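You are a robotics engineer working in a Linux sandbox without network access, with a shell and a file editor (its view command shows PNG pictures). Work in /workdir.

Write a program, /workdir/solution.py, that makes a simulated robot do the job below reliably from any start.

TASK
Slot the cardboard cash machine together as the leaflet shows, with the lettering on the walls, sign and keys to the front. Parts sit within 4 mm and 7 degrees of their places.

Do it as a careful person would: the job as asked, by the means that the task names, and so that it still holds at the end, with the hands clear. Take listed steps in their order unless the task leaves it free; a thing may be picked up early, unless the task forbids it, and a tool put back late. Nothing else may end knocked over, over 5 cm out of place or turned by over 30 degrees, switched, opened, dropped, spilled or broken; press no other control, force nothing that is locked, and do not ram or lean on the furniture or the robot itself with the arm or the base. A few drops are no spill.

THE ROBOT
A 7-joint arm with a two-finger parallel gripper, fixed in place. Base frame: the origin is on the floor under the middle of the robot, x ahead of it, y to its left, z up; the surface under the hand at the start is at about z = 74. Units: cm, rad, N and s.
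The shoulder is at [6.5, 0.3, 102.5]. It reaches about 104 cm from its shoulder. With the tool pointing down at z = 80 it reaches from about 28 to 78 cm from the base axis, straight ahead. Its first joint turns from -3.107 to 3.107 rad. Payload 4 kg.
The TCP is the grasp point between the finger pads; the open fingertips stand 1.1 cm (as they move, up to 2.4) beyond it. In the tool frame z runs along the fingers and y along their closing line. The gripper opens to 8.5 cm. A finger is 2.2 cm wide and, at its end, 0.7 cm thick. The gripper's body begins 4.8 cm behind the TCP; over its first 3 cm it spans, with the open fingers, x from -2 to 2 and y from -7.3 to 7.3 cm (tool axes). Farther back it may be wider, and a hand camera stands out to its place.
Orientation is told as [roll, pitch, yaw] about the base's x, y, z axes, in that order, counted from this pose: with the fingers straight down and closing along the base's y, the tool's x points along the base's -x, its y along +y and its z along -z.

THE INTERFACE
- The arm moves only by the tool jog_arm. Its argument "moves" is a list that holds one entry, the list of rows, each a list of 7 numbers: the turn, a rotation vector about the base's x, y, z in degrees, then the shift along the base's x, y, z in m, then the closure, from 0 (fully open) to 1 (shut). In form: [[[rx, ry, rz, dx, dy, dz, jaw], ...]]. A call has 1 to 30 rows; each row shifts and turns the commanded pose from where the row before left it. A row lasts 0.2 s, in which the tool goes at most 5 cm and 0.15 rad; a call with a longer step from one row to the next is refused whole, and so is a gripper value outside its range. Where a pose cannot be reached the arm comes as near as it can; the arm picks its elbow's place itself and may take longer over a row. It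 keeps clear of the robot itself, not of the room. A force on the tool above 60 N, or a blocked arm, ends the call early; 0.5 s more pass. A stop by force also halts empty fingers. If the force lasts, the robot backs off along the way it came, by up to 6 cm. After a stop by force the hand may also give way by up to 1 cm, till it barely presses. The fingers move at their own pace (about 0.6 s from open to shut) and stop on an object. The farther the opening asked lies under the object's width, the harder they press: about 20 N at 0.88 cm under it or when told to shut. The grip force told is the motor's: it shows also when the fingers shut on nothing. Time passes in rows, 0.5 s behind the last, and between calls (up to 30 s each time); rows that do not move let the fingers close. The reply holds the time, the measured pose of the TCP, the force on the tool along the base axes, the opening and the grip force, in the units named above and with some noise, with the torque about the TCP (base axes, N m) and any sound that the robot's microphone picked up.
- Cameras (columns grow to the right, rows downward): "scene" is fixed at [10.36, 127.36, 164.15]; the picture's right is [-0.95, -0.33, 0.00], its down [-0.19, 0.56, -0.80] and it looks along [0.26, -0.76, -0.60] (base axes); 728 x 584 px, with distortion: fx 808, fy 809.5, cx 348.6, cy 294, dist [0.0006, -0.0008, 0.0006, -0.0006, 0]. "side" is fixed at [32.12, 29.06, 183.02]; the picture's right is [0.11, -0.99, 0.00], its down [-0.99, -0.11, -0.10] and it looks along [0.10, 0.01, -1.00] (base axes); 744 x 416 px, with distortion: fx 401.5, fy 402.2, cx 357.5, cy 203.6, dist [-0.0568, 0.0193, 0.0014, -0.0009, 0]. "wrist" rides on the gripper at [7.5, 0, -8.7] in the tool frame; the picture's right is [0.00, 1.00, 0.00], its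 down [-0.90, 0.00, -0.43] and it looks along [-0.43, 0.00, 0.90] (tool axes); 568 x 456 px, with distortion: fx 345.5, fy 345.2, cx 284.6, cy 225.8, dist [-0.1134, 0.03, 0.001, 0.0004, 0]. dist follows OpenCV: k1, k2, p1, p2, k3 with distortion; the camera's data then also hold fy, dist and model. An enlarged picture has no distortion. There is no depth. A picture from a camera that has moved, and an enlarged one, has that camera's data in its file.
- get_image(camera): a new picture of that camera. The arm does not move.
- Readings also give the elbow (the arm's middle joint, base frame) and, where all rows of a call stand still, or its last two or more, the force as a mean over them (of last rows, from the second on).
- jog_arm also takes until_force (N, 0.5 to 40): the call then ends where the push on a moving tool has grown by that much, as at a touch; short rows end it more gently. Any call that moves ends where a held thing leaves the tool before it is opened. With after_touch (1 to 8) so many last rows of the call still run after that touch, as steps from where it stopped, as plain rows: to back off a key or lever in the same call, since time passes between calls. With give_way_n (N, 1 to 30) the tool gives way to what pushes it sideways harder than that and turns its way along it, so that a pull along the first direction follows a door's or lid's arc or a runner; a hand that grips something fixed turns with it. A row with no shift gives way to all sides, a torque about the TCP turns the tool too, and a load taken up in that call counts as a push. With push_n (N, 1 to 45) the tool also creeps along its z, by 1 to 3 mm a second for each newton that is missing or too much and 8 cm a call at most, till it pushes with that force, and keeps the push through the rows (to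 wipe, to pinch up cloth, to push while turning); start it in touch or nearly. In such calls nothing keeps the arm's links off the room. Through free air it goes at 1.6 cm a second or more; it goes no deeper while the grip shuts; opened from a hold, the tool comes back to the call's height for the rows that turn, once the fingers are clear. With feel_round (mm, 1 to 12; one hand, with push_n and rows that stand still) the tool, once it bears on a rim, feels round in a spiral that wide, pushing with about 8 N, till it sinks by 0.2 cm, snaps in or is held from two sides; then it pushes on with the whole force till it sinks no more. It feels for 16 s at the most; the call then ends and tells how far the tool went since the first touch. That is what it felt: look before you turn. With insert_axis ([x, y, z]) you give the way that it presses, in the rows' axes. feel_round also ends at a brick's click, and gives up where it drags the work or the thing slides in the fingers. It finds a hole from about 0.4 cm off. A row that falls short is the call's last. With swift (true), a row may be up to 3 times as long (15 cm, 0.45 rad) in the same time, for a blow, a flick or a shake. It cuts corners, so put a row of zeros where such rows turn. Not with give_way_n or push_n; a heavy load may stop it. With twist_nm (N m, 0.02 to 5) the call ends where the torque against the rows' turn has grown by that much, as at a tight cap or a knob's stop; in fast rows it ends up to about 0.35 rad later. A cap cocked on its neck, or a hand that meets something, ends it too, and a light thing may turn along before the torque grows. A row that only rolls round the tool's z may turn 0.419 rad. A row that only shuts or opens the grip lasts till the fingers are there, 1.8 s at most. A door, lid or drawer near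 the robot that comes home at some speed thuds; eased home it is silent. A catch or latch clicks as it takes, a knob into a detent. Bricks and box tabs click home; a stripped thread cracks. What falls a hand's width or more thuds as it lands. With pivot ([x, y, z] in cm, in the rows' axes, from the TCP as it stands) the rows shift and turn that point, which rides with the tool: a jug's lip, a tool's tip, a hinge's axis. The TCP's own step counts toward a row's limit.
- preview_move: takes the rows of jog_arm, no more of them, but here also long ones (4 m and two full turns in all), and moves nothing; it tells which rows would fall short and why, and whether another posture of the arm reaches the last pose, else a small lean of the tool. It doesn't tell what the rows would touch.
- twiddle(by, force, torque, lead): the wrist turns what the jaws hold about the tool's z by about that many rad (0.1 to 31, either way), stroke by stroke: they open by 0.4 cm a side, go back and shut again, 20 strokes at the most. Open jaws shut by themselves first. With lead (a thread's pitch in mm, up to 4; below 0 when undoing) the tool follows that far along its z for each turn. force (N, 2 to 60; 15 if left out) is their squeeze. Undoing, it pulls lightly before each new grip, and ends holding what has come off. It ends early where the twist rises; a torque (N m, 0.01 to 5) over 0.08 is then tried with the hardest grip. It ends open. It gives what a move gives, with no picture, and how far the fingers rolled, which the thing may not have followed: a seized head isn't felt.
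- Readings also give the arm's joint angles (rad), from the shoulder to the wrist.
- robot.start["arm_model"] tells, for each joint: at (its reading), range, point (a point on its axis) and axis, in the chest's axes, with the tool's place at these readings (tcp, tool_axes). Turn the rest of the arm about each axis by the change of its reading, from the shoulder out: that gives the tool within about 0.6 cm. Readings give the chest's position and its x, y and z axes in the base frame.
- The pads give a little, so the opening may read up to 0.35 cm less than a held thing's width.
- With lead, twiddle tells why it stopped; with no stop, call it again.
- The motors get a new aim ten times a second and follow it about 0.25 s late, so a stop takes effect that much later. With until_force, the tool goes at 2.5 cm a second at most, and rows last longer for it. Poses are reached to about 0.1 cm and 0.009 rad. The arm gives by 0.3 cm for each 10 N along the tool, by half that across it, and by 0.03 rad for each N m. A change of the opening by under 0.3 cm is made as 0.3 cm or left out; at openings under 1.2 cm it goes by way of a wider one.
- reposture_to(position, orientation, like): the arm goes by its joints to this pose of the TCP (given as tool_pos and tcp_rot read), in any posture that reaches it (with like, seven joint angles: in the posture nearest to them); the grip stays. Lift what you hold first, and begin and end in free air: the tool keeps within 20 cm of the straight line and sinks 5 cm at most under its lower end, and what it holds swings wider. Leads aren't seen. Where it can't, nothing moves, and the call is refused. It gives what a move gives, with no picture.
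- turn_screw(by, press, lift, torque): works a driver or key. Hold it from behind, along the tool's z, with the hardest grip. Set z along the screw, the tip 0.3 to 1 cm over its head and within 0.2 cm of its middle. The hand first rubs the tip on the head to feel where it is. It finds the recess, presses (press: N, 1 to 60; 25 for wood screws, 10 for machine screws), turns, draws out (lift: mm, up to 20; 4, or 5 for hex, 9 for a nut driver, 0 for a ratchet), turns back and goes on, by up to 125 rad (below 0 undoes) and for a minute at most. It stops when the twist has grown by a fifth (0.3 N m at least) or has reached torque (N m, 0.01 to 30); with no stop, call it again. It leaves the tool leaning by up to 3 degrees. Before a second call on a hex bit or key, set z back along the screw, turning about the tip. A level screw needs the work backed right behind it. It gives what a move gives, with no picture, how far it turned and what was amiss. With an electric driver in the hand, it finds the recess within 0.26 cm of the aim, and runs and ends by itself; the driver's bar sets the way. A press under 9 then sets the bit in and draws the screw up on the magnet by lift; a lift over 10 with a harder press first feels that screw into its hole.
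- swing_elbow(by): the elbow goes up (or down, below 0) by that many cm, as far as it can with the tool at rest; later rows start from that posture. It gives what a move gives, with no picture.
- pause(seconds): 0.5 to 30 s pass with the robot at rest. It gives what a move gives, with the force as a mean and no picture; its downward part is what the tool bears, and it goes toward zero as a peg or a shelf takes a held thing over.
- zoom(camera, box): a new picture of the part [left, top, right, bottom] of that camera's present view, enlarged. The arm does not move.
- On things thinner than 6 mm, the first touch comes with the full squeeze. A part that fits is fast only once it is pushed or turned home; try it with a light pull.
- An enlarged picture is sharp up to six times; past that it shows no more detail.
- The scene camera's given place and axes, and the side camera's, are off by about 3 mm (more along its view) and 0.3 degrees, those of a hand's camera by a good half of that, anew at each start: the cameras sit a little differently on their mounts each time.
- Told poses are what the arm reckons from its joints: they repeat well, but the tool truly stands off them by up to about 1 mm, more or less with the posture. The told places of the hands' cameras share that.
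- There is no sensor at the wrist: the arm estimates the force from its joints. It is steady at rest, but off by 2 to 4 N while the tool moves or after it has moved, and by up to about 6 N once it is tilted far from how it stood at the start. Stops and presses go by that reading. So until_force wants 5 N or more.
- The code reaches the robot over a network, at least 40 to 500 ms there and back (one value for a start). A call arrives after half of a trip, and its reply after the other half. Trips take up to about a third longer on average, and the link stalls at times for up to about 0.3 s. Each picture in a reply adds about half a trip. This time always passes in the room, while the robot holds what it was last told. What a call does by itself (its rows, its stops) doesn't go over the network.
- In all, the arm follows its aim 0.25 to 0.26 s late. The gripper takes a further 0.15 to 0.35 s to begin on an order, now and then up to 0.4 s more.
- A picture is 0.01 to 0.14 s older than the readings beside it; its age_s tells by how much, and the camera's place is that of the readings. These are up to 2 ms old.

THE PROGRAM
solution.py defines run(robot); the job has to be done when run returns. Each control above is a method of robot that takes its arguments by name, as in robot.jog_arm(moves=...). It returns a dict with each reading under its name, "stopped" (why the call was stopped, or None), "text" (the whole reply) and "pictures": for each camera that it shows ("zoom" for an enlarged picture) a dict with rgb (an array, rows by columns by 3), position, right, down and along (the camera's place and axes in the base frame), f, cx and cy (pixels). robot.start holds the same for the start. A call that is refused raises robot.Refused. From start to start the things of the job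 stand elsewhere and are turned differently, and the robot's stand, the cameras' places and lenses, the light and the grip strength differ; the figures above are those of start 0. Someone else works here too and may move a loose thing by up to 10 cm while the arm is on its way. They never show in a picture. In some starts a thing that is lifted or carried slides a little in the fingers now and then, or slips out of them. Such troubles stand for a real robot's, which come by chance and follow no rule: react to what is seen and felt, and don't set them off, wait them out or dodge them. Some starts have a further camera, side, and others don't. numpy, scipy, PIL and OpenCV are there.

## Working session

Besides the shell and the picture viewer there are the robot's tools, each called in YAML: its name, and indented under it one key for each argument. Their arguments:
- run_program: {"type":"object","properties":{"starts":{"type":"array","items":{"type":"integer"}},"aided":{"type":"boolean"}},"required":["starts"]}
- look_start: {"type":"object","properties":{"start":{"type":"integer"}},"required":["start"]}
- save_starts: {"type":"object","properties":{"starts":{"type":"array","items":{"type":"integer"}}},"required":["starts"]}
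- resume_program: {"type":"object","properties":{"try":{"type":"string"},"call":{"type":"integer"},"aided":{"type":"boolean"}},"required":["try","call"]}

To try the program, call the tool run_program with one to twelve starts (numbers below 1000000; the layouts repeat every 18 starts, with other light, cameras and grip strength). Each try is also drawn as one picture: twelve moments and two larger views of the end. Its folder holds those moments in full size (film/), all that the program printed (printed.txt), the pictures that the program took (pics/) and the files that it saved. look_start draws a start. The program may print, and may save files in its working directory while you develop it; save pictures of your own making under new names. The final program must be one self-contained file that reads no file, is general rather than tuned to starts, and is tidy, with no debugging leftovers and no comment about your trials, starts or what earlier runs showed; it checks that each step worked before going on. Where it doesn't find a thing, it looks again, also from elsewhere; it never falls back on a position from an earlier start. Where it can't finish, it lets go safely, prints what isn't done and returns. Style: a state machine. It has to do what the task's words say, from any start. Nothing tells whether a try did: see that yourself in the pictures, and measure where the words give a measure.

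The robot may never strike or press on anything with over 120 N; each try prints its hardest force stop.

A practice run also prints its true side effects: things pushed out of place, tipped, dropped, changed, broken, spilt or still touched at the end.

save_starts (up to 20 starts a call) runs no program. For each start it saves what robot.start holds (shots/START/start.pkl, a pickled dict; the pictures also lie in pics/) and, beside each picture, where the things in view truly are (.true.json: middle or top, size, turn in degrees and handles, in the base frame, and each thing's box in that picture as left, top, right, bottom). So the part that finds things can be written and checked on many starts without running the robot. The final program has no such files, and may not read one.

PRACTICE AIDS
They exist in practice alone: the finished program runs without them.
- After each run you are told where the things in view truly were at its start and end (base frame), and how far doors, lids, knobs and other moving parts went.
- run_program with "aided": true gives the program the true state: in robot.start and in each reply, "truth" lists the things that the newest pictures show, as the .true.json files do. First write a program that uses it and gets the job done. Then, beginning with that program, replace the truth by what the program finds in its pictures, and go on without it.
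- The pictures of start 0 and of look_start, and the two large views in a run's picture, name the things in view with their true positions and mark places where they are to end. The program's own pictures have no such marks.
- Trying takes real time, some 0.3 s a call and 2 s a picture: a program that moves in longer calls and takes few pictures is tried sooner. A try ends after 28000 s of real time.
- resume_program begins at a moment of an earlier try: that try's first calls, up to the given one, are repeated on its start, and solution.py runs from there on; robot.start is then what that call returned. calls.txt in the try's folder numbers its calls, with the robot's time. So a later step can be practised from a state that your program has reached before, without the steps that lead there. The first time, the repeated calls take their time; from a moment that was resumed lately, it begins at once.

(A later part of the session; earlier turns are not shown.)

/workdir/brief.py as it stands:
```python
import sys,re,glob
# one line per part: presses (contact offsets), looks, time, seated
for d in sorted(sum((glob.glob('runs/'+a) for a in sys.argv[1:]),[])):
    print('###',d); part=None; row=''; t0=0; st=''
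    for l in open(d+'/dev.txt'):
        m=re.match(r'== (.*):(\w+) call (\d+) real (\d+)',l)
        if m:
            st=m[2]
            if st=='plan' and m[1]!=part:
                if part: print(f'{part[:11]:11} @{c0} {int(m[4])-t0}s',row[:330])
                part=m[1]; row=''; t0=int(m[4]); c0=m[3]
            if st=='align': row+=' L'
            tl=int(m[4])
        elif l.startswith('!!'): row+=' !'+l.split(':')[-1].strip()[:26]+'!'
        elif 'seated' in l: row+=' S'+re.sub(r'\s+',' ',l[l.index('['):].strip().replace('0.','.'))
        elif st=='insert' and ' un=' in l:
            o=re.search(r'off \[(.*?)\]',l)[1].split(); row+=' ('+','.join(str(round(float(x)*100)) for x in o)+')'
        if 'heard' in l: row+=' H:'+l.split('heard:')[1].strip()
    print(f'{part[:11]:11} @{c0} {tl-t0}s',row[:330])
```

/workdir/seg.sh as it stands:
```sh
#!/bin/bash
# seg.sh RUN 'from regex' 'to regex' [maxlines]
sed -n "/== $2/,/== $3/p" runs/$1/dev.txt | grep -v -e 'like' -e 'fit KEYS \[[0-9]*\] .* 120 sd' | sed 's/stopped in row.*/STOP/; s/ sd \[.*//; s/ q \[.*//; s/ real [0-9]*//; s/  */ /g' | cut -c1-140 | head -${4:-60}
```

```bash
cd /workdir; python brief.py '036_start157' 2>/dev/null| cut -c1-400 | tail -8; ./seg.sh 036_start157 'card:plan' 'zzz' 150 | cut -c1-200
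```

```text
money       @461 61s  L (0,-3,120) (7,0,4) S[ .10 -.02 .02 -.11 .09 -.33]
right side  @481 85s  L (0,6,168) (-4,1,8) S[ .09 -.09 .03 .13 .10 .61]
left side w @501 171s  !it has slipped out of the ! L (-4,1,156) (0,1,-10) S[-.00 -.03 -.06 .23 .22 .17]
front wall  @557 80s  L (-1,8,651) (-4,-12,175) (6,6,-5) S[-.12 .02 .12 -.14 .64 -.29]
back wall   @579 111s  L L (-10,-2,1453) (8,8,970) (-10,-2,366) (14,2,13) S[ .13 -.10 .07 .16 -.25 -.11]
screen      @605 164s  L (-2,4,848) (-3,2,525) (-4,9,522) (-1,-11,523) (-1,-14,523) (6,21,62) (2,18,27) (1,18,25) S[-.02 .17 .15 .03 .51 .11]
deck        @634 78s  L (-5,0,144) (-2,-1,-4) S[-.00 -.01 .04 -.11 .04 -.27]
card        @656 664s  !it has slipped out of the ! L (-10,-14,669) (0,8,437) (15,4,434) (-8,-6,435) (-3,-2,435) (-4,-1,437) (-2,-3,435) (-4,14,435) (10,19,434) (-11,-22,435) (-1,-10,433) (-12,20,436) (1,30,433) (-8,-23,437) (-1,-15,434) L (0,-2,458) (-5,-4,420) (0,-5,420) (-9,32,421) (-7,39,420) (0,-44,421) (1,-42,419) (-4,-8,420) (-5,-3,419) (-2,35
== card:plan call 656
 choose_grasp c1.24 w0.3 o1.3 r1.3 tcp[0.00 0.00 5.02] z[-0.00 0.00 -1.00] cam[ 1.00 0.00 -0.00] 2s
== card:approach call 656
 658 jog 12 t 1345.0 [49.63, -8.28, 87.66] F [-0.8, 0.4, 1.7] w 1.23 0.1
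 fit CARD [659] [-0.04 -0.05 0.00 6.80 0.01 -0.50] 0.99/0.65 195
== card:grip call 660
 661 jog 1 t 1347.7 [49.71, -9.39, 87.06] F [-0.3, 1.8, 1.7] w 1.23 0.1 2s 
 662 jog 6 un=7 t 1349.8 [49.68, -9.1, 84.44] F [0.0, 0.3, 1.3] w 1.23 0.0 2s 
 663 jog 2 un=7 t 1351.0 [49.66, -9.0, 83.87] F [-0.8, 0.9, 1.2] w 1.23 0.0 1s 
 664 jog 1 t 1352.5 [49.64, -9.02, 83.95] F [1.0, -0.2, 2.2] w 0.31 26.0 3s 
 665 jog 2 t 1354.0 off [-12.60 -25.82 -0.39] rot [ 6.82 0.11 -0.56] F [-0.1, 0.9, -0.4] w 0.0 25.5 7s STOP
 666 pau se=1 t 1355.8 off [-12.60 -25.81 -0.37] rot [ 6.88 0.11 -0.56] F [-0.1, 1.0, -0.4] w 0.0 24.4
!! card: it has slipped out of the fingers
== card:recover call 666
 667 jog 4 t 1357.7 [49.6, -9.73, 89.71] F [0.2, 0.1, -0.2] w 0.59 0.0 2s 
== card:choose call 667 mem 435
== card:scan call 667
 669 jog 8 t 1360.5 [50.29, -16.51, 103.88] F [-0.4, 1.0, 0.4] w 8.51 0.0 3s 
 673 jog 6 t 1364.1 [41.1, -8.53, 103.94] F [0.6, 0.0, 0.2] w 8.51 0.0 2s 
 676 jog 6 t 1367.0 [50.25, -0.4, 103.94] F [-1.8, 0.2, 0.7] w 8.51 0.0 2s 
 find card 5 [-15.42 -32.45 2.20 6.73 0.16 -0.75] [(0.99, -15.4, -32.5, 2.2), (0.67, -15.4, -32.7, 3.8)] 7s
== card:plan call 678
== card:inspect call 678
 680 jog 16 t 1378.2 [63.35, 24.57, 108.72] F [-1.6, 0.5, 1.0] w 8.51 0.1
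 682 swi by=15 t 1381.6 [63.33, 24.6, 108.67] F [1.1, 1.0, 0.7] w 8.51 0.1
 684 jog 26 t 1388.0 [63.58, 22.22, 108.69] F [-1.2, 0.9, 0.7] w 8.51 0.0
 687 jog 14 t 1392.6 [62.96, 22.63, 108.63] F [-1.0, 0.9, 0.7] w 8.51 0.1
 fit BATTERY [681, 685, 688, 689] [-0.00 -0.09 0.16 1.33 -0.91 -0.78] 0.99/0.77 99
 fit MOTOR [681, 685, 688, 689] [0.00 0.00 0.00 0.00 0.00 0.00] 0.00/0.00 0
 fit ROLL [681, 685, 688, 689] [-0.04 -0.08 0.19 -5.67 0.48 -0.01] 0.98/0.66 133
 fit SLEEVE [681, 685, 688, 689] [ 0.05 -0.30 -0.14 1.34 -0.24 -0.22] 1.00/0.88 54
 fit BEARER [681, 685, 688, 689] [-0.15 -0.02 0.00 -0.05 0.32 -0.18] 0.83/0.65 6
 fit BEARER [681, 685, 688, 689] [-0.07 -0.00 0.00 0.00 0.14 0.00] 1.00/0.89 3
 fit ROLLER [681, 685, 688, 689] [0.00 0.00 0.00 0.00 0.00 0.00] 0.00/0.00 0
 fit ROLLER [681, 685, 688, 689] [0.00 0.00 0.00 0.00 0.00 0.00] 0.00/0.00 0
 fit MONEY [681, 685, 688, 689] [ 0.04 -0.10 -0.33 0.67 -2.92 0.29] 0.93/0.71 96
 fit SIDE [681, 685, 688, 689] [ 0.05 -0.15 -0.09 0.48 0.23 0.26] 0.95/0.53 752
 fit SIDE [681, 685, 688, 689] [ 0.05 -0.16 -0.05 -0.12 0.11 0.25] 0.94/0.57 852
 fit FRONT [681, 685, 688, 689] [ 0.39 -0.29 -0.22 0.67 0.29 0.39] 0.97/0.70 86
 fit BACK [681, 685, 688, 689] [ 0.03 -0.03 -0.09 -0.28 -0.09 0.10] 0.95/0.62 949
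 fit SCREEN [681, 685, 688, 689] [ 0.17 -0.20 -0.06 -0.14 0.34 -0.16] 0.99/0.72 887
 fit DECK [681, 685, 688, 689] [ 0.16 -0.15 0.01 -0.05 0.05 0.07] 0.98/0.69 1040
== card:choose call 689 mem 435
== card:plan call 689
 choose_grasp c1.27 w0.3 o1.3 r1.3 tcp[0.00 0.00 5.02] z[-0.00 0.00 -1.00] cam[ 1.00 0.00 -0.00] 0s
== card:approach call 689
 691 jog 16 t 1406.3 [49.66, -9.34, 87.44] F [-1.9, 0.5, 1.3] w 1.32 0.2
 fit CARD [692] [-0.10 -0.02 0.03 0.05 0.00 0.78] 0.96/0.76 168
== card:grip call 693
 694 jog 1 t 1408.8 [49.62, -9.48, 87.06] F [-2.2, 1.0, 2.6] w 1.32 0.0 1s 
 695 jog 7 un=7 t 1411.1 [49.57, -9.11, 84.27] F [0.6, 0.2, 1.2] w 1.32 0.0 3s 
 696 jog 2 un=7 t 1412.3 [49.71, -9.1, 83.84] F [-0.1, 0.7, 2.0] w 1.32 0.1 1s 
 697 jog 1 t 1413.8 [49.7, -9.08, 83.86] F [0.0, 1.0, 2.1] w 0.28 26.3 4s 
 698 jog 2 t 1415.0 off [-12.71 -25.85 -0.42] rot [ 6.82 0.12 -0.02] F [-0.8, 2.3, -0.8] w 0.28 25.9 4s 
== card:carry call 698
 700 jog 14 t 1419.2 off [-0.03 0.07 9.91] rot [ 0.00 0.07 -0.04] F [0.1, 0.6, 1.3] w 0.28 25.6
 701 jog 6 un=8 t 1421.2 off [ 0.01 -0.05 7.32] rot [ 0.00 0.12 -0.04] F [0.8, 0.1, 2.3] w 0.28 25.8 3s 
== card:align call 701
 fit group [702] [ 0.12 -0.17 0.07 -0.06 0.11 -0.04] 0.85/0.52 287
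 fit group [703] [-0.04 0.03 -0.02 0.04 0.03 -0.07] 0.95/0.60 500
 fit CARD [702, 703] [-0.00 -0.05 0.08 0.09 0.14 -0.05] 0.93/0.63 383
 fit CARD [702, 703] [ 0.01 -0.05 0.14 0.12 0.16 -0.08] 0.92/0.63 383
 fit CARD [702, 703] [ 0.01 0.00 -0.02 0.05 0.03 -0.02] 0.92/0.63 383
 fit group [702, 703] [-0.01 -0.00 -0.00 -0.02 0.01 -0.07] 0.99/0.72 405
== card:insert call 703
 704 jog 2 un=8 t 1424.9 off [-0.10 -0.14 6.69] rot [0.22 0.28 0.00] F [-0.5, 1.0, 2.1] w 0.28 25.6 4s 
 705 jog 20 un=6 t 1428.7 off [0.00 0.08 4.37] rot [0.22 0.16 0.00] F [-0.2, 0.2, 2.9] w 0.28 25.4 10s STOP
 706 jog 15 t 1432.6 off [0.15 0.00 4.31] rot [0.11 0.11 0.19] F [-0.1, 0.1, 5.0] w 0.28 25.1
 707 jog 19 un=8 t 1434.2 off [0.15 0.04 4.34] rot [0.22 0.11 0.30] F [0.4, 0.4, 2.5] w 0.28 26.0 9s STOP
 708 jog 20 un=6 t 1436.3 off [-0.08 -0.06 4.35] rot [0.22 0.11 0.30] F [0.4, 1.3, 2.4] w 0.28 25.5 9s STOP
 709 jog 15 t 1440.2 off [-0.03 -0.07 4.31] rot [0.34 0.05 0.00] F [-0.6, 1.3, 7.0] w 0.28 25.6
 710 jog 19 un=8 t 1441.8 off [-0.03 -0.02 4.35] rot [0.40 0.05 0.00] F [-1.1, 1.8, 3.3] w 0.28 25.7 8s STOP
 711 jog 20 un=6 t 1444.0 off [-0.04 -0.01 4.37] rot [0.40 0.05 0.00] F [-1.5, 0.9, 2.7] w 0.28 26.0 8s STOP
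 712 jog 15 t 1447.9 off [-0.01 -0.06 4.30] rot [0.05 0.11 0.19] F [-2.0, 1.0, 6.7] w 0.28 25.3
 713 jog 19 un=8 t 1449.5 off [-0.02 -0.03 4.35] rot [-0.06 0.16 0.18] F [-0.9, 0.5, 3.0] w 0.28 25.9 9s STOP
 714 jog 20 un=6 t 1451.7 off [-0.04 0.14 4.35] rot [-0.06 0.16 0.18] F [-0.7, -0.4, 1.6] w 0.28 25.7 11s STOP
 715 jog 15 t 1455.7 off [0.09 0.12 4.30] rot [ 0.11 -0.12 0.00] F [-2.1, -0.2, 7.2] w 0.28 25.7
 716 jog 19 un=8 t 1457.2 off [0.10 0.19 4.34] rot [ 0.11 0.05 -0.11] F [0.3, 0.3, 2.8] w 0.28 25.8 10s STOP
 717 jog 20 un=6 t 1459.4 off [-0.11 -0.22 4.35] rot [ 0.11 0.16 -0.11] F [-1.8, 0.8, 3.1] w 0.28 26.3 10s STOP
 718 jog 15 t 1463.2 off [-0.00 -0.18 4.31] rot [ 0.11 -0.01 0.00] F [-1.9, 0.4, 7.3] w 0.28 25.9
 719 jog 19 un=8 t 1464.9 off [-0.01 -0.10 4.33] rot [ 0.22 -0.12 0.00] F [-0.6, 1.7, 1.7] w 0.28 26.1 9s STOP
 720 jog 20 un=6 t 1467.0 off [-0.12 0.20 4.36] rot [0.05 0.39 0.00] F [0.3, 2.1, 2.6] w 0.28 25.9 11s STOP
 721 jog 15 t 1470.8 off [-0.02 0.26 4.29] rot [0.34 0.05 0.19] F [-0.6, 0.0, 6.1] w 0.28 25.7
 722 jog 19 un=8 t 1472.5 off [0.01 0.30 4.33] rot [ 0.45 -0.12 0.24] F [-0.7, 0.5, 2.4] w 0.28 25.7 8s STOP
 723 jog 20 un=6 t 1474.5 off [-0.08 -0.23 4.37] rot [0.22 0.39 0.19] F [-0.9, 1.7, 3.5] w 0.28 25.9 10s STOP
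 724 jog 15 t 1478.4 off [ 0.01 -0.19 4.30] rot [-0.01 -0.12 0.00] F [-0.6, 0.6, 7.6] w 0.28 25.8
 725 jog 19 un=8 t 1480.0 off [-0.01 -0.15 4.34] rot [-0.01 -0.01 0.00] F [-1.4, 0.5, 3.1] w 0.28 25.6 10s STOP
 726 jog 1 t 1481.1 off [-0.06 -0.21 4.73] rot [-0.01 0.05 -0.11] F [-0.4, 0.9, -1.0] w 0.28 25.6 5s 
== card:align call 726
 fit group [727] [ 0.12 -0.12 0.21 0.01 -0.01 -0.08] 0.79/0.50 315
 fit group [728] [-0.17 0.08 -0.06 0.01 -0.03 0.15] 0.93/0.54 500
 fit CARD [727, 728] [ 0.04 0.06 0.02 -0.10 0.56 0.32] 0.96/0.64 306
 fit CARD [727, 728] [ 0.06 0.06 0.04 -0.09 0.63 0.31] 0.96/0.63 306
 fit CARD [727, 728] [ 0.00 -0.01 0.00 -0.06 -0.04 0.20] 0.96/0.64 306
 fit group [727, 728] [-0.05 -0.03 -0.06 -0.00 -0.00 -0.06] 0.99/0.69 388
== card:insert call 728
 729 jog 2 un=8 t 1484.7 off [ 0.00 -0.02 4.58] rot [-0.10 0.19 0.32] F [-0.8, -0.1, 0.8] w 0.28 25.9 5s 
 730 jog 20 un=6 t 1486.4 off [-0.05 -0.04 4.20] rot [-0.10 0.19 0.21] F [-0.5, 1.1, 1.8] w 0.28 26.0 5s STOP
 731 jog 15 t 1490.3 off [ 0.00 -0.06 4.16] rot [0.01 0.19 0.04] F [-0.5, 1.1, 6.3] w 0.28 26.0
 732 jog 19 un=8 t 1491.8 off [ 0.00 -0.05 4.20] rot [ 0.01 0.07 -0.02] F [0.7, 1.7, 1.1] w 0.28 25.9 6s STOP
 733 jog 20 un=6 t 1493.8 off [-0.09 0.32 4.21] rot [0.01 0.19 0.04] F [-1.0, 0.3, 1.7] w 0.28 25.7 8s STOP
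 734 jog 15 t 1497.7 off [-0.04 0.36 4.16] rot [0.30 0.19 0.10] F [-2.1, 0.6, 5.9] w 0.28 26.2
 735 jog 19 un=8 t 1499.2 off [-0.07 0.39 4.20] rot [0.24 0.36 0.21] F [-1.1, 0.4, 2.8] w 0.28 25.4 6s STOP
 736 jog 20 un=6 t 1501.4 off [ 0.00 -0.44 4.21] rot [0.07 0.19 0.21] F [0.3, 2.8, 0.6] w 0.28 25.8 9s STOP
 737 jog 15 t 1505.3 off [ 0.03 -0.45 4.15] rot [ 0.18 0.19 -0.19] F [-0.7, 1.7, 5.9] w 0.28 26.0
 738 jog 19 un=8 t 1506.9 off [ 0.01 -0.42 4.19] rot [ 0.01 0.30 -0.19] F [-0.7, 1.1, 3.2] w 0.28 24.9 7s STOP
 739 jog 20 un=6 t 1509.0 off [-0.04 -0.08 4.20] rot [0.13 0.36 0.21] F [0.5, 1.1, 2.6] w 0.28 26.5 9s STOP
 740 jog 15 t 1512.9 off [ 0.00 -0.05 4.15] rot [0.30 0.07 0.10] F [-1.5, 0.4, 6.2] w 0.28 25.9
 741 jog 19 un=8 t 1514.5 off [-0.05 -0.03 4.19] rot [0.18 0.30 0.10] F [-1.4, 1.5, 3.7] w 0.28 26.0 7s STOP
 742 jog 20 un=6 t 1516.7 off [-0.02 0.35 4.21] rot [0.18 0.30 0.10] F [0.1, 0.7, 1.9] w 0.28 25.6 11s STOP
 743 jog 15 t 1520.6 off [0.04 0.35 4.16] rot [0.01 0.24 0.09] F [-2.9, -0.4, 6.1] w 0.28 26.1
 744 jog 19 un=8 t 1522.1 off [0.04 0.38 4.21] rot [0.01 0.24 0.04] F [-2.0, 0.0, 2.0] w 0.28 25.3 7s STOP
 745 jog 20 un=6 t 1524.2 off [-0.06 0.08 4.22] rot [0.13 0.24 0.04] F [-0.8, 0.9, 2.7] w 0.28 26.4 8s STOP
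 746 jog 15 t 1528.0 off [-0.03 0.15 4.14] rot [0.30 0.19 0.10] F [-1.9, 1.4, 7.7] w 0.28 25.6
 747 jog 19 un=8 t 1529.6 off [-0.05 0.16 4.19] rot [0.18 0.24 0.04] F [-0.9, -0.2, 2.9] w 0.28 25.3 7s STOP
 748 jog 20 un=6 t 1531.7 off [0.02 0.40 4.21] rot [0.18 0.24 0.04] F [-1.2, 0.6, 2.0] w 0.28 25.8 8s STOP
 749 jog 15 t 1535.5 off [0.05 0.43 4.14] rot [ 0.13 0.07 -0.08] F [-2.7, -0.3, 5.3] w 0.28 25.6
 750 jog 19 un=8 t 1537.2 off [-0.02 0.48 4.18] rot [ 0.13 0.24 -0.19] F [-1.8, 0.3, 1.1] w 0.28 25.5 7s STOP
 751 jog 1 t 1538.2 off [-0.03 0.46 4.57] rot [ 0.13 0.24 -0.19] F [-1.5, 0.1, -1.7] w 0.28 25.3 4s 
== card:align call 751
 fit group [752] [ 0.04 0.18 0.29 -0.06 0.10 0.03] 0.85/0.46 312
 fit group [753] [-0.11 0.02 -0.08 -0.06 0.14 -0.03] 0.79/0.45 500
 fit CARD [752, 753] [-0.02 -0.06 0.02 -0.46 0.72 -0.08] 0.94/0.63 325
 fit CARD [752, 753] [ 0.00 -0.06 0.03 -0.46 0.77 -0.09] 0.94/0.62 325
 fit CARD [752, 753] [ 0.00 -0.01 0.00 -0.11 -0.03 0.03] 0.91/0.62 326
 fit group [752, 753] [ 0.01 -0.00 0.04 -0.08 0.03 0.21] 0.92/0.59 369
== card:insert call 753
 754 jog 3 un=8 t 1542.0 off [-0.03 -0.34 4.37] rot [ 0.00 0.34 -0.02] F [-0.9, 1.5, 0.9] w 0.28 25.5 12s 
 755 jog 20 un=6 t 1543.5 off [ 0.00 -0.37 3.98] rot [-0.05 0.34 -0.02] F [-0.5, 1.0, 2.9] w 0.28 25.5 6s STOP
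 756 jog 15 t 1547.4 off [ 0.05 -0.34 3.91] rot [0.23 0.11 0.27] F [-1.8, 0.7, 7.7] w 0.28 26.0
 757 jog 18 un=8 t 1548.9 off [ 0.02 -0.33 3.95] rot [0.12 0.11 0.26] F [-1.2, 0.7, 2.4] w 0.28 26.1 7s STOP
 758 jog 20 un=6 t 1551.1 off [0.02 0.34 3.96] rot [0.00 0.11 0.15] F [-0.1, -0.8, 1.8] w 0.28 26.0 11s STOP
 759 jog 15 t 1554.9 off [0.06 0.44 3.92] rot [ 0.00 0.11 -0.02] F [-1.4, -1.3, 6.9] w 0.31 25.8
 760 jog 18 un=8 t 1556.6 off [0.04 0.47 3.95] rot [ 0.00 0.11 -0.02] F [-0.6, -1.0, 2.9] w 0.31 25.6 9s STOP
 761 jog 20 un=6 t 1558.8 off [-0.03 0.46 3.96] rot [0.00 0.11 0.32] F [0.1, 0.4, 2.0] w 0.28 25.7 12s STOP
 762 jog 15 t 1562.6 off [0.07 0.50 3.89] rot [-0.11 -0.01 0.15] F [-2.3, -2.6, 5.7] w 0.28 25.7
 763 jog 18 un=8 t 1564.2 off [0.07 0.51 3.93] rot [0.00 0.11 0.26] F [0.4, -0.1, 2.6] w 0.28 26.0 9s STOP
 764 jog 20 un=6 t 1566.4 off [-0.10 0.23 3.97] rot [0.12 0.11 0.26] F [-0.5, 0.5, 1.6] w 0.28 25.6 11s STOP
 765 jog 15 t 1570.3 off [-0.05 0.13 3.89] rot [-0.05 -0.01 0.26] F [-0.8, 0.2, 6.9] w 0.28 25.8
 766 jog 18 un=8 t 1571.9 off [-0.03 0.19 3.95] rot [-0.17 -0.01 0.26] F [-0.2, 0.9, 3.2] w 0.28 25.0 10s STOP
 767 jog 20 un=6 t 1574.1 off [-0.02 -0.19 3.95] rot [-0.17 0.11 0.26] F [0.7, 1.6, 2.2] w 0.28 25.7 13s STOP
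 768 jog 15 t 1577.9 off [ 0.09 -0.14 3.89] rot [-0.11 -0.18 0.38] F [-1.3, 0.3, 7.3] w 0.28 26.0
 769 jog 18 un=8 t 1579.6 off [ 0.09 -0.15 3.94] rot [ 0.01 -0.18 0.38] F [-0.2, 1.6, 3.0] w 0.28 25.3 8s STOP
 770 jog 20 un=6 t 1581.6 off [-0.13 -0.45 3.97] rot [0.29 0.23 0.27] F [-0.5, 1.5, 2.6] w 0.28 25.9 12s STOP
 771 jog 15 t 1585.4 off [-0.11 -0.44 3.88] rot [-0.05 -0.18 0.26] F [-3.0, 1.3, 7.0] w 0.28 25.5
 772 jog 18 un=8 t 1587.0 off [-0.12 -0.44 3.92] rot [-0.17 -0.18 0.26] F [-0.9, 1.9, 2.5] w 0.28 25.8 8s STOP
 773 jog 20 un=6 t 1589.3 off [ 0.05 -0.09 3.95] rot [-0.28 -0.18 0.37] F [-2.2, -0.1, 3.1] w 0.28 25.6 9s STOP
 774 jog 15 t 1593.1 off [ 0.07 -0.02 3.89] rot [ 0.12 -0.18 0.27] F [-1.4, 1.1, 6.1] w 0.28 26.4
 775 jog 18 un=8 t 1594.7 off [ 0.05 -0.05 3.92] rot [ 0.24 -0.29 0.27] F [-0.8, 1.3, 0.9] w 0.28 26.0 7s STOP
 776 jog 1 t 1595.8 off [-0.04 -0.08 4.28] rot [0.00 0.22 0.26] F [-1.0, 0.5, -0.9] w 0.28 25.3 4s 
```

```bash
cd /workdir; cat src/b_parts.py | sed -n 1,232p; ls runs/036_start157; python brief.py '036_start157' 2>/dev/null| cut -c1-500 | head -8
```

```text
# ----------------------------------------------------------------------------
# The kit. Its frame: origin in the middle of the base's top, x to the back,
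# y to the left. Each part has these axes when it sits in its place.
# ----------------------------------------------------------------------------

MAT, TABLE = -1.8, -2.6
BOARD = 0.3


def notch(u, edge, end, width=0.68):
    """A slot with a flared mouth, for an outline that runs along `edge` toward lower u."""
    w, flare = width / 2, edge + 0.5 * np.sign(end - edge)
    return [(u + w + 0.2, edge), (u + w, flare), (u + w, end),
            (u - w, end), (u - w, flare), (u - w - 0.2, edge)]


def tab(u, edge, end, width):
    """A tab with cut corners, for an outline that runs along `edge` toward lower u."""
    w, cut = width / 2, end - 0.4 * np.sign(end - edge)
    return [(u + w, edge), (u + w, cut), (u + w - 0.2, end),
            (u - w + 0.2, end), (u - w, cut), (u - w, edge)]


def cross_wall(height, slots, holes=(), paint=()):
    h = height / 2
    outline = [(10.2, -h), *notch(8.5, -h, slots - h), *notch(-8.5, -h, slots - h),
               (-10.2, -h), (-10.2, h), (10.2, h)]
    return Shape(Prism('x', -BOARD, BOARD, outline, holes), paint=paint)


BASE_SLOTS = [rect(x, y, 3.06, 0.65) for x in (-4.2, 4.2) for y in (-8.5, 8.5)] \
    + [rect(-2.25, y, 5.06, 0.65) for y in (6.8, -0.45)]
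POCKETS = {'red': (4.5, -4.03, 1.82, 2.75), 'yellow': (-2.82, -3.15, 6.3, 2.31),
           'blue': (-2.82, -6.35, 6.3, 1.92)}
PEG = (4.8, 3.0)
BASE = Shape(Prism('z', -0.6, 0, rounded(0, 0, 17.65, 22.43, 0.5),
                   BASE_SLOTS + [rect(*p) for p in POCKETS.values()]),
             Prism('z', 0, 3.6, circle(*PEG, 0.6, 16), rims=(True, False)))
PAINTED_RINGS = [Prism('z', 0, 0.002, rounded(x, y, w + 0.54, h + 0.54, 0.5), rims=(False, True))
                 for x, y, w, h in POCKETS.values()]
BASE.edges = np.vstack([BASE.edges[BASE.edges[:, 0, 2] > -0.01], *(ring.edges(0.3) for ring in PAINTED_RINGS)])

BATTERY = Shape(Prism('z', -2.38, 2.0, rounded(0, 0, 1.7, 2.6, 0.2), colour='red'),
                *(Prism('z', 2.0, 2.4, circle(0, y, 0.7, 12), colour='any', rims=(False, False))
                  for y in (-0.65, 0.65)), spacing=0.15, paint=[box((-1, 1), (-2, 2), (1, 3), 'any')])
MOTOR = Shape(*soft_box((-1.26, 0, 0), (3.63, 2.2, 1.9), 0.2, 'yellow'),
              Prism('x', 0.555, 2.63, circle(0, 0, 1.92), colour='grey'),
              Prism('x', 2.63, 3.08, circle(0, 0, 1.92), colour='grey', rims=(False, True)), spacing=0.15)
ROLL = Shape(Prism('z', -1.5, 1.5, circle(0, 0, 2.43), [circle(0, 0, 0.8, 16)], 'white'), spacing=0.15)
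SLEEVE = Shape(Prism('z', -2.7, 2.7, rect(0, 0, 6.2, 1.8), [rect(0, 0, 5.15, 0.55)]), spacing=0.2,
               paint=[box((-4, 4), (-1, 1), (2.65, 3), 'blue')])
MONEY = Shape(box((-4, 4), (-2.6, 2.6), (-0.6, 0.6), 'mint'), spacing=0.2,
              paint=[box((-0.8, 0.8), (-3, 3), (-1, 1), 'any')])
KEYS = Shape(Prism('z', -0.3, 0.6, rounded(0, 0, 4.4, 5.6, 0.3)),
             Prism('z', -0.6, -0.28, rounded(0, 0, 4.2, 5.4, 0.3), rims=(True, False)),
             *(Prism('z', 0.6, 0.602, rounded(x, y, 1.25, 1.15, 0.3), rims=(False, True))
               for x in (-1.35, 0, 1.35) for y in (-0.5, 0.75, 2)),
             spacing=0.2, paint=[box((-1.9, 0.3), (-2.5, -1.5), (0.55, 1), 'green')])
BEARER = Shape(Prism('y', -BOARD, BOARD, [
    (3.6, 2.6), *notch(2.2, 2.6, 0.65, 0.66), *notch(-2.2, 2.6, 0.65, 0.66), (-3.6, 2.6),
    (-3.6, -1.4), *tab(0, -1.4, -2.55, 5.0)[::-1], (3.6, -1.4)]), spacing=0.15)
ROLLER = Shape(Prism('y', -4.4, 4.4, circle(0, 0, 0.6, 16)), Prism('y', -3.15, 3.15, circle(0, 0, 1.66)),
               *(Prism('y', y - 0.42, y + 0.42, circle(0, 0, 1.8), colour='red')
                 for y in 1.22 * np.arange(-2, 3)), spacing=0.2)
SIDE = Shape(Prism('y', -BOARD, BOARD, np.add((0, -6.92), [
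    (7.8, 14), *notch(6.6, 14, 11), *tab(4.8, 14, 15, 1.6), *notch(3, 14, 11), (1.8, 14), (1.8, 6),
    *tab(-2.5, 6, 7, 2.4), *notch(-6.6, 6, 3), (-7.8, 6), (-7.8, 0),
    *tab(-4.2, 0, -1.15, 3)[::-1], *tab(4.2, 0, -1.15, 3)[::-1], (7.8, 0)])), spacing=0.2)
FRONT = cross_wall(6, 3, [rect(3.2, 0.48, 5.8, 0.75)])
BACK = cross_wall(14, 11)
SCREEN = cross_wall(8, 5, paint=[box((-1, -0.2), (-6.6, 6.6), (-2.3, 3.1), 'teal')])
KNOB = (0.2, 5.8)
DECK_HOLES = [rect(0.65, y, 2.52, 0.74) for y in (-8.5, 8.5)] + [rect(0.35, -6.35, 5.2, 0.5)]
DECK = Shape(Prism('z', -0.3, 0.3, rect(0, 0, 9.3, 20.4), DECK_HOLES + [rect(0.15, 0.5, 4.52, 5.72)]),
             Prism('z', -0.28, 0, rect(0.15, 0.5, 4.7, 5.9), rims=(False, False)),
             Prism('z', 0.3, 1.8, circle(*KNOB, 1.8), rims=(True, False)))
CARD = Shape(Prism('y', -0.15, 0.15, [(-2.5, 4.1), (2.5, 4.1), *tab(0, 0, -4.1, 5)[1:-1]], colour='purple'),
             spacing=0.15, paint=[box((-3, 3), (-1, -0.1), (-5, -2.85), 'grey')])
ROOF = Shape(Prism('z', -0.3, 0.3, rect(0, 0, 5.8, 20.4),
                   [rect(0, y, 1.72, 0.74) for y in (-8.5, 8.5)] + [rect(0, 0, 0.65, 4.05)]))
SIGN = Shape(Prism('x', -BOARD, BOARD, [(4.5, -1.12), *tab(0, -1.12, -2.27, 4), (-4.5, -1.12),
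                                        (-4.5, 2.28), (4.5, 2.28)]),
             spacing=0.2, paint=[box((-1, -0.2), (-5, 5), (-1.1, 3), 'orange')])
PANELS = (BEARER, SIDE, FRONT, BACK, SCREEN, CARD, SIGN)
SPINDLES = {ROLL: 2, ROLLER: 1}


def rails(x, y, axis, length, gap=0.36):
    """The two low rails between which a panel stands."""
    spans = [((-length / 2, length / 2), s * np.array([gap, gap + 0.8])) for s in (-1, 1)]
    return [box(x + np.array(u), y + np.array(v), (MAT, MAT + 0.9))
            for u, v in (s if axis == 'x' else s[::-1] for s in spans)]


FIXTURES = Shape(
    box((-8.8, 8.8), (-11.2, 11.2), (MAT, -0.6)),
    *(box((s * 8.85, s * 9.7), (-6.6, 6.6), (MAT, -0.9)) for s in (-1, 1)),
    *(box((-5.2, 5.2), (s * 11.25, s * 12.1), (MAT, -0.9)) for s in (-1, 1)),
    *(r for x in (0, 5, 10) for r in rails(x, -29, 'y', 16.4)),
    *(r for y in (25.3, 29.5) for r in rails(-15, y, 'x', 5.8)),
    *(r for y in (34, 38.5) for r in rails(-12, y, 'x', 12.5)),
    *rails(-6.1, 19, 'y', 7.2), *rails(-15.4, -32.4, 'x', 4, 0.2),
    *(box((x - 0.85, x + 0.85), (y - 0.3, y + 0.3), (MAT, 0)) for x in (-18, -13) for y in (13.7, 21.3)),
    spacing=0.6)
CUTTING_MAT = Shape(box((-21.3, 12.1), (-40.9, 40.7), (TABLE, MAT)), spacing=0.6)
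TABLE_TOP = box((-40, 60), (-90, 90), (TABLE - 5, TABLE))
LEAFLET = Prism('y', -22, 24, [(17, TABLE), (30, 30), (45, TABLE)])
WALL = box((-70, 60), (-75, -63), (TABLE, 70))
CLOTHS = [box((5, 25), (45, 62), (TABLE, 6.5)), box((5, 30), (-62, -42), (TABLE, 0.5))]
ROOM = Shape(TABLE_TOP, LEAFLET, WALL, *CLOTHS, spacing=3)


def faces(axes, size, middle=(0, 0, 0)):
    """Pinches across a block. A pinch is the prism between the pads, with its pose on the part."""
    return [(Prism('xyz'[k], -size[k] / 2, size[k] / 2, rect(0, 0, *np.delete(size, k) - 0.2)), pose(middle))
            for k in map('xyz'.index, axes)]


def diameters(diameter, height, middle=(0, 0, 0)):
    """Pinches across an upright cylinder."""
    prism = Prism('y', -diameter / 2, diameter / 2, rect(0, 0, 0.3, height - 0.2))
    return [(prism, pose(middle, turn(Z, a))) for a in range(0, 180, 20)]


class Part:
    """A part of the kit.

    place: where its middle belongs. gates: the heights above that at which it has to find an
    opening, each with how far it may then be off along x and y. hosts: the parts that take it.
    rack: where the kit has it standing, if it has a rack. pinches: how it can be held, besides
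    by its faces if it is a panel. twins: turns that leave it the same. entry: the height from
    which it goes straight down, by default its first gate. shy: how far to the front of its
    place it comes down, to pass a wall. detour: a way in that spares the arm's reach.
    """

    def __init__(self, name, shape, place, gates, hosts=(), rack=None, pinches=(),
                 twins=(np.eye(3),), entry=None, shy=0.0, detour=None):
        self.name, self.shape, self.place, self.gates, self.hosts = name, shape, pose(place), gates, hosts
        self.rack = None if rack is None else pose(rack)
        self.pinches = [(shape.prisms[0], np.eye(4))] * (shape in PANELS) + list(pinches)
        self.twins, self.shy = [pose(R=R) for R in twins], shy
        self.ways = [np.array([*way, (0, 0, 0)], float) for way in ([(0, 0, entry or max(gates))], detour) if way]


HALF_TURNS = [turn(Z, 0), turn(Z, 180)]
ALL_TURNS = [turn(Z, a) @ turn(X, b) for a in range(0, 360, 60) for b in (0, 180)]
FLIPS = [H @ turn(X, a) for H in HALF_TURNS for a in (0, 180)]
# Turns that cannot be told by looking. Such a part is taken to have turned as little as may be.
LOOK_ALIKES = {BEARER: HALF_TURNS, BACK: HALF_TURNS, ROOF: FLIPS, MONEY: FLIPS, MOTOR: FLIPS[:2]}
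FREE = 9.0
BEARERS, SIDES = ('right bearer', 'left bearer'), ('right side wall', 'left side wall')

# In the order of the leaflet.
PARTS = [
    Part('battery', BATTERY, (*POCKETS['red'][:2], 1.8), {0.6: (0.08, 0.08)},
         pinches=faces('xy', (1.7, 2.6, 4.4), (0, 0, -0.2)), twins=HALF_TURNS),
    Part('motor', MOTOR, (*POCKETS['yellow'][:2], 0.35), {0.6: (0.08, 0.08)},
         pinches=faces('yz', (3.5, 2.2, 1.9), (-1.25, 0, 0))),
    Part('receipt roll', ROLL, (*PEG, 1.5), {3.6: (0.2, 0.2)}, pinches=diameters(2.4, 3), twins=ALL_TURNS, entry=4),
    Part('card sleeve', SLEEVE, (*POCKETS['blue'][:2], 2.1), {0.6: (0.08, 0.08)},
         pinches=faces('xy', (6.2, 1.8, 5.4)), twins=HALF_TURNS),
    *(Part(name, BEARER, (-2.25, y, 1.4), {1.15: (0.2, 0.13)}, (), (-15, rack, MAT + 2.55),
           faces('x', (7.2, 0.72, 4), (0, 0, 0.6)) + faces('z', (3.2, 0.72, 5.15)))
      for name, y, rack in zip(BEARERS, (-0.45, 6.8), (25.3, 29.5))),
    *(Part(f'{name} roller', ROLLER, (x, 3.175, 2.35), {1.95: (0.15, 0.12)}, BEARERS, (rack, 17.5, -0.3),
           faces('x', (1.8, 5.8, 0.5))) for name, x, rack in (('back', -0.05, -18), ('front', -4.45, -13))),
    Part('money', MONEY, (-2.1, 3.175, 3.85), {0.75: (0.15, 0.15)}, pinches=faces('xy', (8, 5.2, 1.2)),
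         twins=HALF_TURNS),
    *(Part(name, SIDE, (0, y, 6.92), {1.15: (0.2, 0.13)}, (), (-12, rack, MAT + 8.07),
           faces('x', (6, 0.72, 8), (4.8, 0, 3.08)) + faces('z', (2.8, 0.72, 6), (0.3, 0, -3.92)))
      for name, y, rack in zip(SIDES, (-8.5, 8.5), (34, 38.5))),
    Part('front wall', FRONT, (-6.6, 0, 3), {3: (0.15, 0.15)}, SIDES, (0, -29, MAT + 3),
         faces('z', (0.72, 14, 6)), entry=6),
    Part('back wall', BACK, (6.6, 0, 7), {11: (FREE, 0.15), 3: (0.15, FREE)}, SIDES, (10, -29, MAT + 7),
         entry=14, detour=[(-2.4, 0, 15), (-2.4, 0, 12), (0, 0, 5.5)]),
    Part('screen', SCREEN, (3, 0, 10), {5: (FREE, 0.15), 3: (0.15, FREE)}, SIDES, (5, -29, MAT + 4),
         faces('z', (0.72, 14, 8)), entry=8),
    Part('deck', DECK, (-3.15, 0, 6.3), {1.0: (0.18, 0.14)}, SIDES, (5.8, 28.5, -0.3),
         diameters(1.8, 1.4, (*KNOB, 1)), shy=1.0),
    Part('card', CARD, (-2.82, -6.35, 4.5), {6.2: (0.22, 0.12), 4.4: (FREE, 0.12)}, ('deck',),
         (-15.4, -32.4, MAT + 4.1), faces('x', (5, 0.42, 7.4))),
    Part('key block', KEYS, (-3, 0.5, 6.9), {0.3: (0.08, 0.08)}, ('deck',), pinches=faces('xy', (4.4, 5.6, 1.2))),
    Part('roof', ROOF, (4.8, 0, 14.3), {1.0: (0.2, 0.14)}, SIDES, (-6.7, -29, -0.3),
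         faces('x', (5.8, 20.4, 0.6))),
    Part('sign', SIGN, (4.8, 0, 15.72), {1.15: (0.13, 0.2)}, ('roof',), (-6.1, 19, MAT + 2.27),
         faces('z', (0.72, 3.6, 4.55))),
]


# ----------------------------------------------------------------------------
# The hand, in the tool's frame
# ----------------------------------------------------------------------------

OPEN = 8.5


def tip(width):
    """How far the fingertips stand beyond the TCP at this opening."""
    return np.sqrt(5.75 ** 2 - (3.7 - (OPEN - width) / 2) ** 2) - 3.3


def pad_prisms(width):
    t = tip(width)
    outline = [(-1.1, t - 3.75), (1.1, t - 3.75), *rounded(0, t - 1, 2.2, 2, 0.37)[8:]]
    return [Prism('y', *sorted((s * width / 2, s * (width / 2 + 0.64))), outline) for s in (-1, 1)]


def finger_prisms(width):
    h, t = width / 2, tip(width)
    link = np.array([(h + 0.1, t - 3.8), (h + 1.4, t - 3.8), (h + 1.4, t - 4.7), (2, -8), (0.6, -8),
                     (h + 0.1, t - 4.8)])
    outer = np.array([(h + 0.7, t - 3.7), (h + 2.9, t - 4.3), (h + 3.2, t - 4.9), (6.8, t - 9),
                      (6.5, t - 10.3), (3, -9), (h + 0.7, t - 5.2)])
    rib = np.array(rect(h + 1.0, t - 2.4, 0.8, 3.6))
    return pad_prisms(width) + [Prism('x', -x, x, outline * (s, 1)) for s in (-1, 1)
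                                for x, outline in ((0.8, rib), (1.7, link), (1.2, outer))]


PALM = [Prism('x', -2, 2, [(-2.2, -4.8), (2.2, -4.8), (4.2, -8), (4.2, -10.2), (-4.2, -10.2), (-4.2, -8)]),
        Prism('z', -33, -10.1, circle(0, 0, 8, 12)), box((-5.4, -3), (-1.7, 1.7), (-12, -8.2)),
        box((3, 7.7), (-4.6, 4.6), (-16.5, -14))]
EYE = (7.5, 0, -8.7)
LENS = box((3.5, 9.8), (-1.7, 1.7), (-12.2, -8.2))


@lru_cache(None)
def hand(width, lens=True):
    return Shape(*finger_prisms(width), *PALM, *[LENS] * lens)


PADS = Shape(*pad_prisms(OPEN), spacing=0.15)
calls.txt
dev.txt
film
film.png
log.pkl
pics
printed.txt
solution.py
### runs/036_start157
battery     @29 82s  L (1,3,101) (3,-4,-7) S[ .02 -.05 -.06 .50 .50 .86]
motor       @49 61s  L (-8,4,105) (5,-1,56) (-2,2,-5) S[-.01 -.02 -.07 .32 .91 .18]
receipt rol @70 78s  L (0,2,450) (-1,0,14) (4,4,-10) S[ .07 .02 -.03 -.25 .00 179.81]
card sleeve @93 1096s  H:thud !it has slipped out of the ! !it has slipped out of the ! L L L L (-6,-8,98) (2,-1,-34) !it is not where it was let! L L (-3,5,107) (-2,0,-46) !it is not where it was let! L L (-1,0,161) (-2,-3,6) !the card sleeve is not whe! L (-2,1,-29) (-1,2,-46) !it is not where it was let! L L (-3,3,104) (-4,2,-28) S[ -.02 -.03 -.72
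right beare @376 63s  L (-7,9,157) (2,0,4) S[ .08 -.03 .04 .14 .06 .14]
left bearer @396 100s  L (-7,8,174) (-3,0,86) (-4,0,-3) S[ .03 -.01 -.03 -.02 .07 -.24]
back roller @418 60s  L (-9,-3,240) (8,-5,243) (-2,8,-23) S[ .05 .17 -.06 .01 -.00 .45]
```

```bash
cd /workdir; grep -n -E "^==|!!|find |like|seated" runs/036_start157/dev.txt | awk -F: '$1<700' | grep -v -E "align|insert|carry|grip|release" | sed -n 20,110p | cut -c1-200
```

```text
97:== motor:verify call 68 real 300
101:     seated motor [-0.01 -0.02 -0.07  0.32  0.91  0.18]
102:== motor:choose call 70 real 303 mem 320
103:== receipt roll:plan call 70 real 303
105:== receipt roll:approach call 70 real 316
110:     like 0.95
138:== receipt roll:verify call 91 real 378
142:     seated receipt roll [  0.07   0.02  -0.03  -0.25   0.00 179.81]
143:== receipt roll:choose call 93 real 381 mem 320
144:== card sleeve:plan call 93 real 381
146:== card sleeve:approach call 93 real 383
151:     like 0.90
166:!! card sleeve: it has slipped out of the fingers
167:== card sleeve:recover call 107 real 415
169:== card sleeve:choose call 108 real 416 mem 320
170:== card sleeve:scan call 108 real 416
175:     find card sleeve 5 [-10.20 -14.16  -0.00 110.05   5.74   3.58] [(1.12, -10.2, -14.2, -0.0), (1.12, -10.2, -14.2, 0.0), (1.12, -10.2, -14.2, -0.0)] 30s
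176:== card sleeve:plan call 120 real 464
177:== card sleeve:inspect call 120 real 464
184:== card sleeve:choose call 130 real 504 mem 425
185:== card sleeve:plan call 130 real 504
187:== card sleeve:approach call 130 real 506
192:     like 1.10
201:!! card sleeve: it has slipped out of the fingers
202:== card sleeve:recover call 139 real 528
204:== card sleeve:choose call 140 real 531 mem 425
205:== card sleeve:scan call 140 real 531
209:     find card sleeve 5 [-10.20 -14.19   0.02 109.63   5.39   3.40] [(1.12, -10.2, -14.2, 0.0), (0.83, -10.2, -14.2, 1.4)] 14s
210:== card sleeve:plan call 151 real 562
211:== card sleeve:inspect call 151 real 562
218:== card sleeve:choose call 161 real 588 mem 425
219:== card sleeve:plan call 161 real 588
221:== card sleeve:approach call 161 real 589
226:     like 1.10
288:== card sleeve:verify call 192 real 735
296:!! card sleeve: it is not where it was let go
297:== card sleeve:recover call 194 real 743
299:== card sleeve:choose call 195 real 747 mem 425
300:== card sleeve:scan call 195 real 747
304:     find card sleeve 5 [ -2.60  -5.87   1.60 108.45   0.99   0.08] [(0.88, -2.6, -5.9, 1.6), (0.88, -2.6, -5.9, 1.6), (0.87, -2.6, -5.9, 1.6)] 45s
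305:== card sleeve:plan call 206 real 809
306:== card sleeve:inspect call 206 real 809
313:== card sleeve:choose call 216 real 848 mem 431
314:== card sleeve:plan call 216 real 848
316:== card sleeve:approach call 216 real 848
321:     like 0.63
362:== card sleeve:verify call 239 real 935
370:!! card sleeve: it is not where it was let go
371:== card sleeve:recover call 241 real 941
373:== card sleeve:choose call 242 real 945 mem 431
374:== card sleeve:scan call 242 real 945
378:     find card sleeve 5 [  -2.71   -5.17    1.67    0.42 -159.27   83.61] [(0.95, -2.7, -5.2, 1.7), (0.95, -2.7, -5.2, 1.7), (0.94, -2.7, -5.2, 1.7)] 42s
379:== card sleeve:plan call 253 real 1003
380:== card sleeve:inspect call 253 real 1003
387:== card sleeve:choose call 263 real 1046 mem 435
388:== card sleeve:plan call 263 real 1046
399:== card sleeve:approach call 263 real 1050
404:     like 1.13
441:== card sleeve:choose call 284 real 1127 mem 435
442:== card sleeve:plan call 284 real 1127
444:== card sleeve:approach call 284 real 1128
449:     like 0.00
452:!! card sleeve: the card sleeve is not where it was
453:== card sleeve:recover call 288 real 1136
455:== card sleeve:choose call 289 real 1138 mem 435
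456:== card sleeve:scan call 289 real 1138
460:     find card sleeve 5 [ -16.05  -21.20   -0.90  -41.59  100.99 -100.99] [(1.12, -16.1, -21.2, -0.8), (1.12, -16.1, -21.2, -0.8), (1.12, -16.1, -21.2, -0.8)] 30s
461:== card sleeve:plan call 300 real 1182
462:== card sleeve:inspect call 300 real 1182
469:== card sleeve:choose call 310 real 1218 mem 435
470:== card sleeve:plan call 310 real 1218
472:== card sleeve:approach call 310 real 1219
477:     like 0.59
503:== card sleeve:verify call 328 real 1274
511:!! card sleeve: it is not where it was let go
512:== card sleeve:recover call 330 real 1280
514:== card sleeve:choose call 331 real 1283 mem 435
515:== card sleeve:scan call 331 real 1283
519:     find card sleeve 5 [-2.64 -9.01  0.90 90.00  0.63  0.63] [(1.06, -2.6, -9.0, 1.0), (1.06, -2.6, -9.0, 1.0), (1.06, -2.6, -9.0, 1.0)] 51s
520:== card sleeve:plan call 342 real 1349
521:== card sleeve:inspect call 342 real 1349
528:== card sleeve:choose call 352 real 1392 mem 435
529:== card sleeve:plan call 352 real 1392
531:== card sleeve:approach call 352 real 1393
536:     like 1.01
569:== card sleeve:verify call 374 real 1470
575:     seated card sleeve [  -0.02   -0.03   -0.72    0.06   -9.48 -179.62]
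576:== card sleeve:choose call 376 real 1477 mem 435
577:== right bearer:plan call 376 real 1477
579:== right bearer:approach call 376 real 1482
604:== right bearer:verify call 394 real 1534
```

```bash
cd /workdir; cat t12.py; sed -n 531,576p runs/036_start157/dev.txt | cut -c1-190; python t12.py 036_start157 355 375 376 raw
```

```text
from dev import *
import sys
def fits(run,calls,out,cols=3,size=(640,512),raw=False):
    L,V=runviews(run); ims=[]
    for c in calls:
        v=next(v for v in V if v.call==c)
        im=np.ascontiguousarray(cv2.imread(v.file))
        if not raw:
            last={}
            for f in L['fits']:
                for cc,px,w in f['matches']:
                    if cc==c: last[f['name']]=(px,w)
            for px,w in last.values():
                for q,ww in zip(px,w): cv2.circle(im,tuple(np.rint(q*16).astype(int)),14,(0,255,0) if ww>.15 else (0,0,255),-1,cv2.LINE_AA,4)
        cv2.putText(im,f'{c} {v.label}',(5,18),0,0.6,(255,255,0),2)
        ims.append(im)
    montage(ims,cols,out,size)
if __name__=='__main__':
    a=[x for x in sys.argv[2:] if x!='raw']
    fits('runs/'+sys.argv[1],[int(x) for x in a],'v/o.png',cols=2 if len(a) in(2,4) else min(3,len(a)),raw='raw' in sys.argv)
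== card sleeve:approach call 352 real 1393
   354 jog 22 t 770.0 [62.51, 10.23, 81.79] F [-0.1, 2.2, -1.6] w 7.73 0.1 q [-0.4, 1.1, -0.3, 1.3, -0.7, 1.1, 2.2] 5s 
     fit SLEEVE [355] [-0.12  0.03 -0.50 -0.43 -0.05 -0.08] 0.90/0.51 223 sd [0.01 0.03 0.02]
     fit SLEEVE [355] [-0.13  0.01 -0.51 -0.43 -0.04 -0.08] 0.90/0.52 223 sd [0.01 0.03 0.02]
     fit SLEEVE [355] [-0.00 -0.01 -0.00 -0.26  0.01 -0.07] 0.90/0.54 223 sd [0.01 0.03 0.02]
     like 1.01
     fit MONEY [356] [-0.09 -0.04  0.05 -0.35  0.17 -0.15] 1.00/0.75 120 sd [0.04 0.10 0.11]
     fit KEYS [356] [ 0.09 -0.06  0.11  0.37 -1.22 -0.04] 1.00/0.71 120 sd [0.10 0.07 0.10]
== card sleeve:grip call 356 real 1405
   357 jog 1 t 773.2 [62.43, 10.76, 81.82] F [-1.3, 1.2, -0.5] w 7.73 0.0 1s 
   358 jog 11 un=7 t 776.3 [62.29, 14.56, 79.11] F [-1.0, -0.6, -0.4] w 7.73 0.0 3s 
   359 jog 2 un=7 t 777.6 [62.35, 14.79, 78.76] F [-0.7, 1.4, 0.4] w 7.73 0.1 1s 
   360 jog 1 t 779.0 [62.35, 14.78, 78.77] F [-0.7, 1.7, 0.4] w 6.08 14.4 2s 
   361 jog 2 t 780.4 off [0.02 0.54 3.26] rot [  -1.12  126.26 -127.79] F [0.5, 1.9, -2.6] w 6.08 14.4 3s 
== card sleeve:carry call 361 real 1416
   363 jog 29 t 787.7 off [ 0.16 -0.02  3.76] rot [-0.21 -0.17  0.09] F [-1.6, 0.9, -0.2] w 6.08 14.0 q [0.1, 0.9, 0.3, 1.4, -1.0, 1.2, -0.9] 12s 
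   364 jog 4 un=8 t 789.3 off [-0.13  0.09  1.78] rot [0.25 0.01 0.06] F [0.2, 1.6, -0.1] w 6.08 14.6 3s 
== card sleeve:align call 364 real 1433
     fit group [365] [-0.07 -0.04  0.02  0.04 -0.05  0.15] 0.97/0.68 268 sd [0.01 0.01 0.01]
     fit group [366] [ 0.06  0.04 -0.06 -0.27  0.08 -0.12] 1.00/0.72 310 sd [0.07 0.14 0.13]
     fit SLEEVE [365, 366] [ 0.03  0.11 -0.06  1.29 -0.33  0.27] 0.72/0.42 356 sd [0.01 0.04 0.01]
     fit SLEEVE [365, 366] [ 0.02 -0.37 -0.47 -1.31  0.06  0.48] 0.84/0.57 368 sd [0.01 0.04 0.01]
     fit SLEEVE [365, 366] [-0.01  0.04  0.01 -0.50 -0.00 -0.12] 0.80/0.53 370 sd [0.01 0.04 0.01]
     fit SLEEVE [365, 366] [ 0.01  0.28 -1.13 -3.05  0.01  0.25] 0.87/0.57 411 sd [0.01 0.04 0.02]
     fit SLEEVE [365, 366] [ 0.01  0.00  0.00  0.04 -0.01  0.01] 0.87/0.57 414 sd [0.01 0.04 0.01]
   368 jog 2 t 794.4 off [-0.00 -0.04  1.80] rot [-0.14  0.13 -0.05] F [0.4, 1.8, -1.1] w 6.08 14.4 2s 
== card sleeve:align call 368 real 1448
     fit group [369] [-0.03 -0.03 -0.01  0.00 -0.07  0.12] 0.96/0.63 240 sd [0.01 0.01 0.01]
     fit group [370] [ 0.04  0.01 -0.04 -0.26  0.11 -0.09] 0.99/0.72 321 sd [0.07 0.14 0.13]
     fit SLEEVE [369, 370] [ 0.06 -0.16 -0.05 -0.17 -0.16  0.62] 0.83/0.51 435 sd [0.01 0.03 0.01]
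     fit SLEEVE [369, 370] [ 0.04 -0.35 -0.25 -5.37  0.05  0.07] 0.83/0.55 424 sd [0.01 0.03 0.01]
     fit SLEEVE [369, 370] [ 0.01 -0.00 -0.00  0.03  0.02  0.03] 0.83/0.53 443 sd [0.01 0.03 0.01]
== card sleeve:insert call 370 real 1457
   371 jog 2 un=8 t 798.3 off [-0.03  0.03  1.04] rot [0.11 0.37 0.01] F [-0.8, 1.4, -0.3] w 6.08 14.0 4s 
   372 jog 9 un=6 t 801.0 off [-0.04  0.02 -0.28] rot [0.11 0.37 0.01] F [-0.1, -0.2, -0.4] w 6.08 13.9 5s 
== card sleeve:release call 372 real 1465
   373 jog 1 t 802.5 off [-0.04  0.02 -0.25] rot [-0.18 -0.06  0.01] F [-0.6, 1.5, -0.2] w 7.25 0.0 3s 
   374 jog 4 t 804.3 [62.21, 13.92, 84.26] F [0.1, 1.8, -1.4] w 7.25 0.0 1s 
== card sleeve:verify call 374 real 1470
     fit group [375] [-0.01  0.02 -0.01  0.05 -0.07  0.10] 0.84/0.53 236 sd [0.01 0.02 0.02]
     fit group [376] [ 0.01 -0.02 -0.02 -0.28  0.13 -0.09] 1.00/0.72 318 sd [0.07 0.14 0.13]
     fit SLEEVE [375, 376] [-0.03  0.01 -0.40 -2.54  0.30  0.18] 0.79/0.52 381 sd [0.01 0.03 0.02]
     fit SLEEVE [375, 376] [-0.03 -0.00 -0.45  6.03  0.39  0.09] 0.83/0.56 380 sd [0.01 0.03 0.02]
     fit SLEEVE [375, 376] [-0.00  0.01  0.00  0.07  0.01 -0.00] 0.83/0.56 380 sd [0.01 0.03 0.02]
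     seated card sleeve [  -0.02   -0.03   -0.72    0.06   -9.48 -179.62]
== card sleeve:choose call 376 real 1477 mem 435
```

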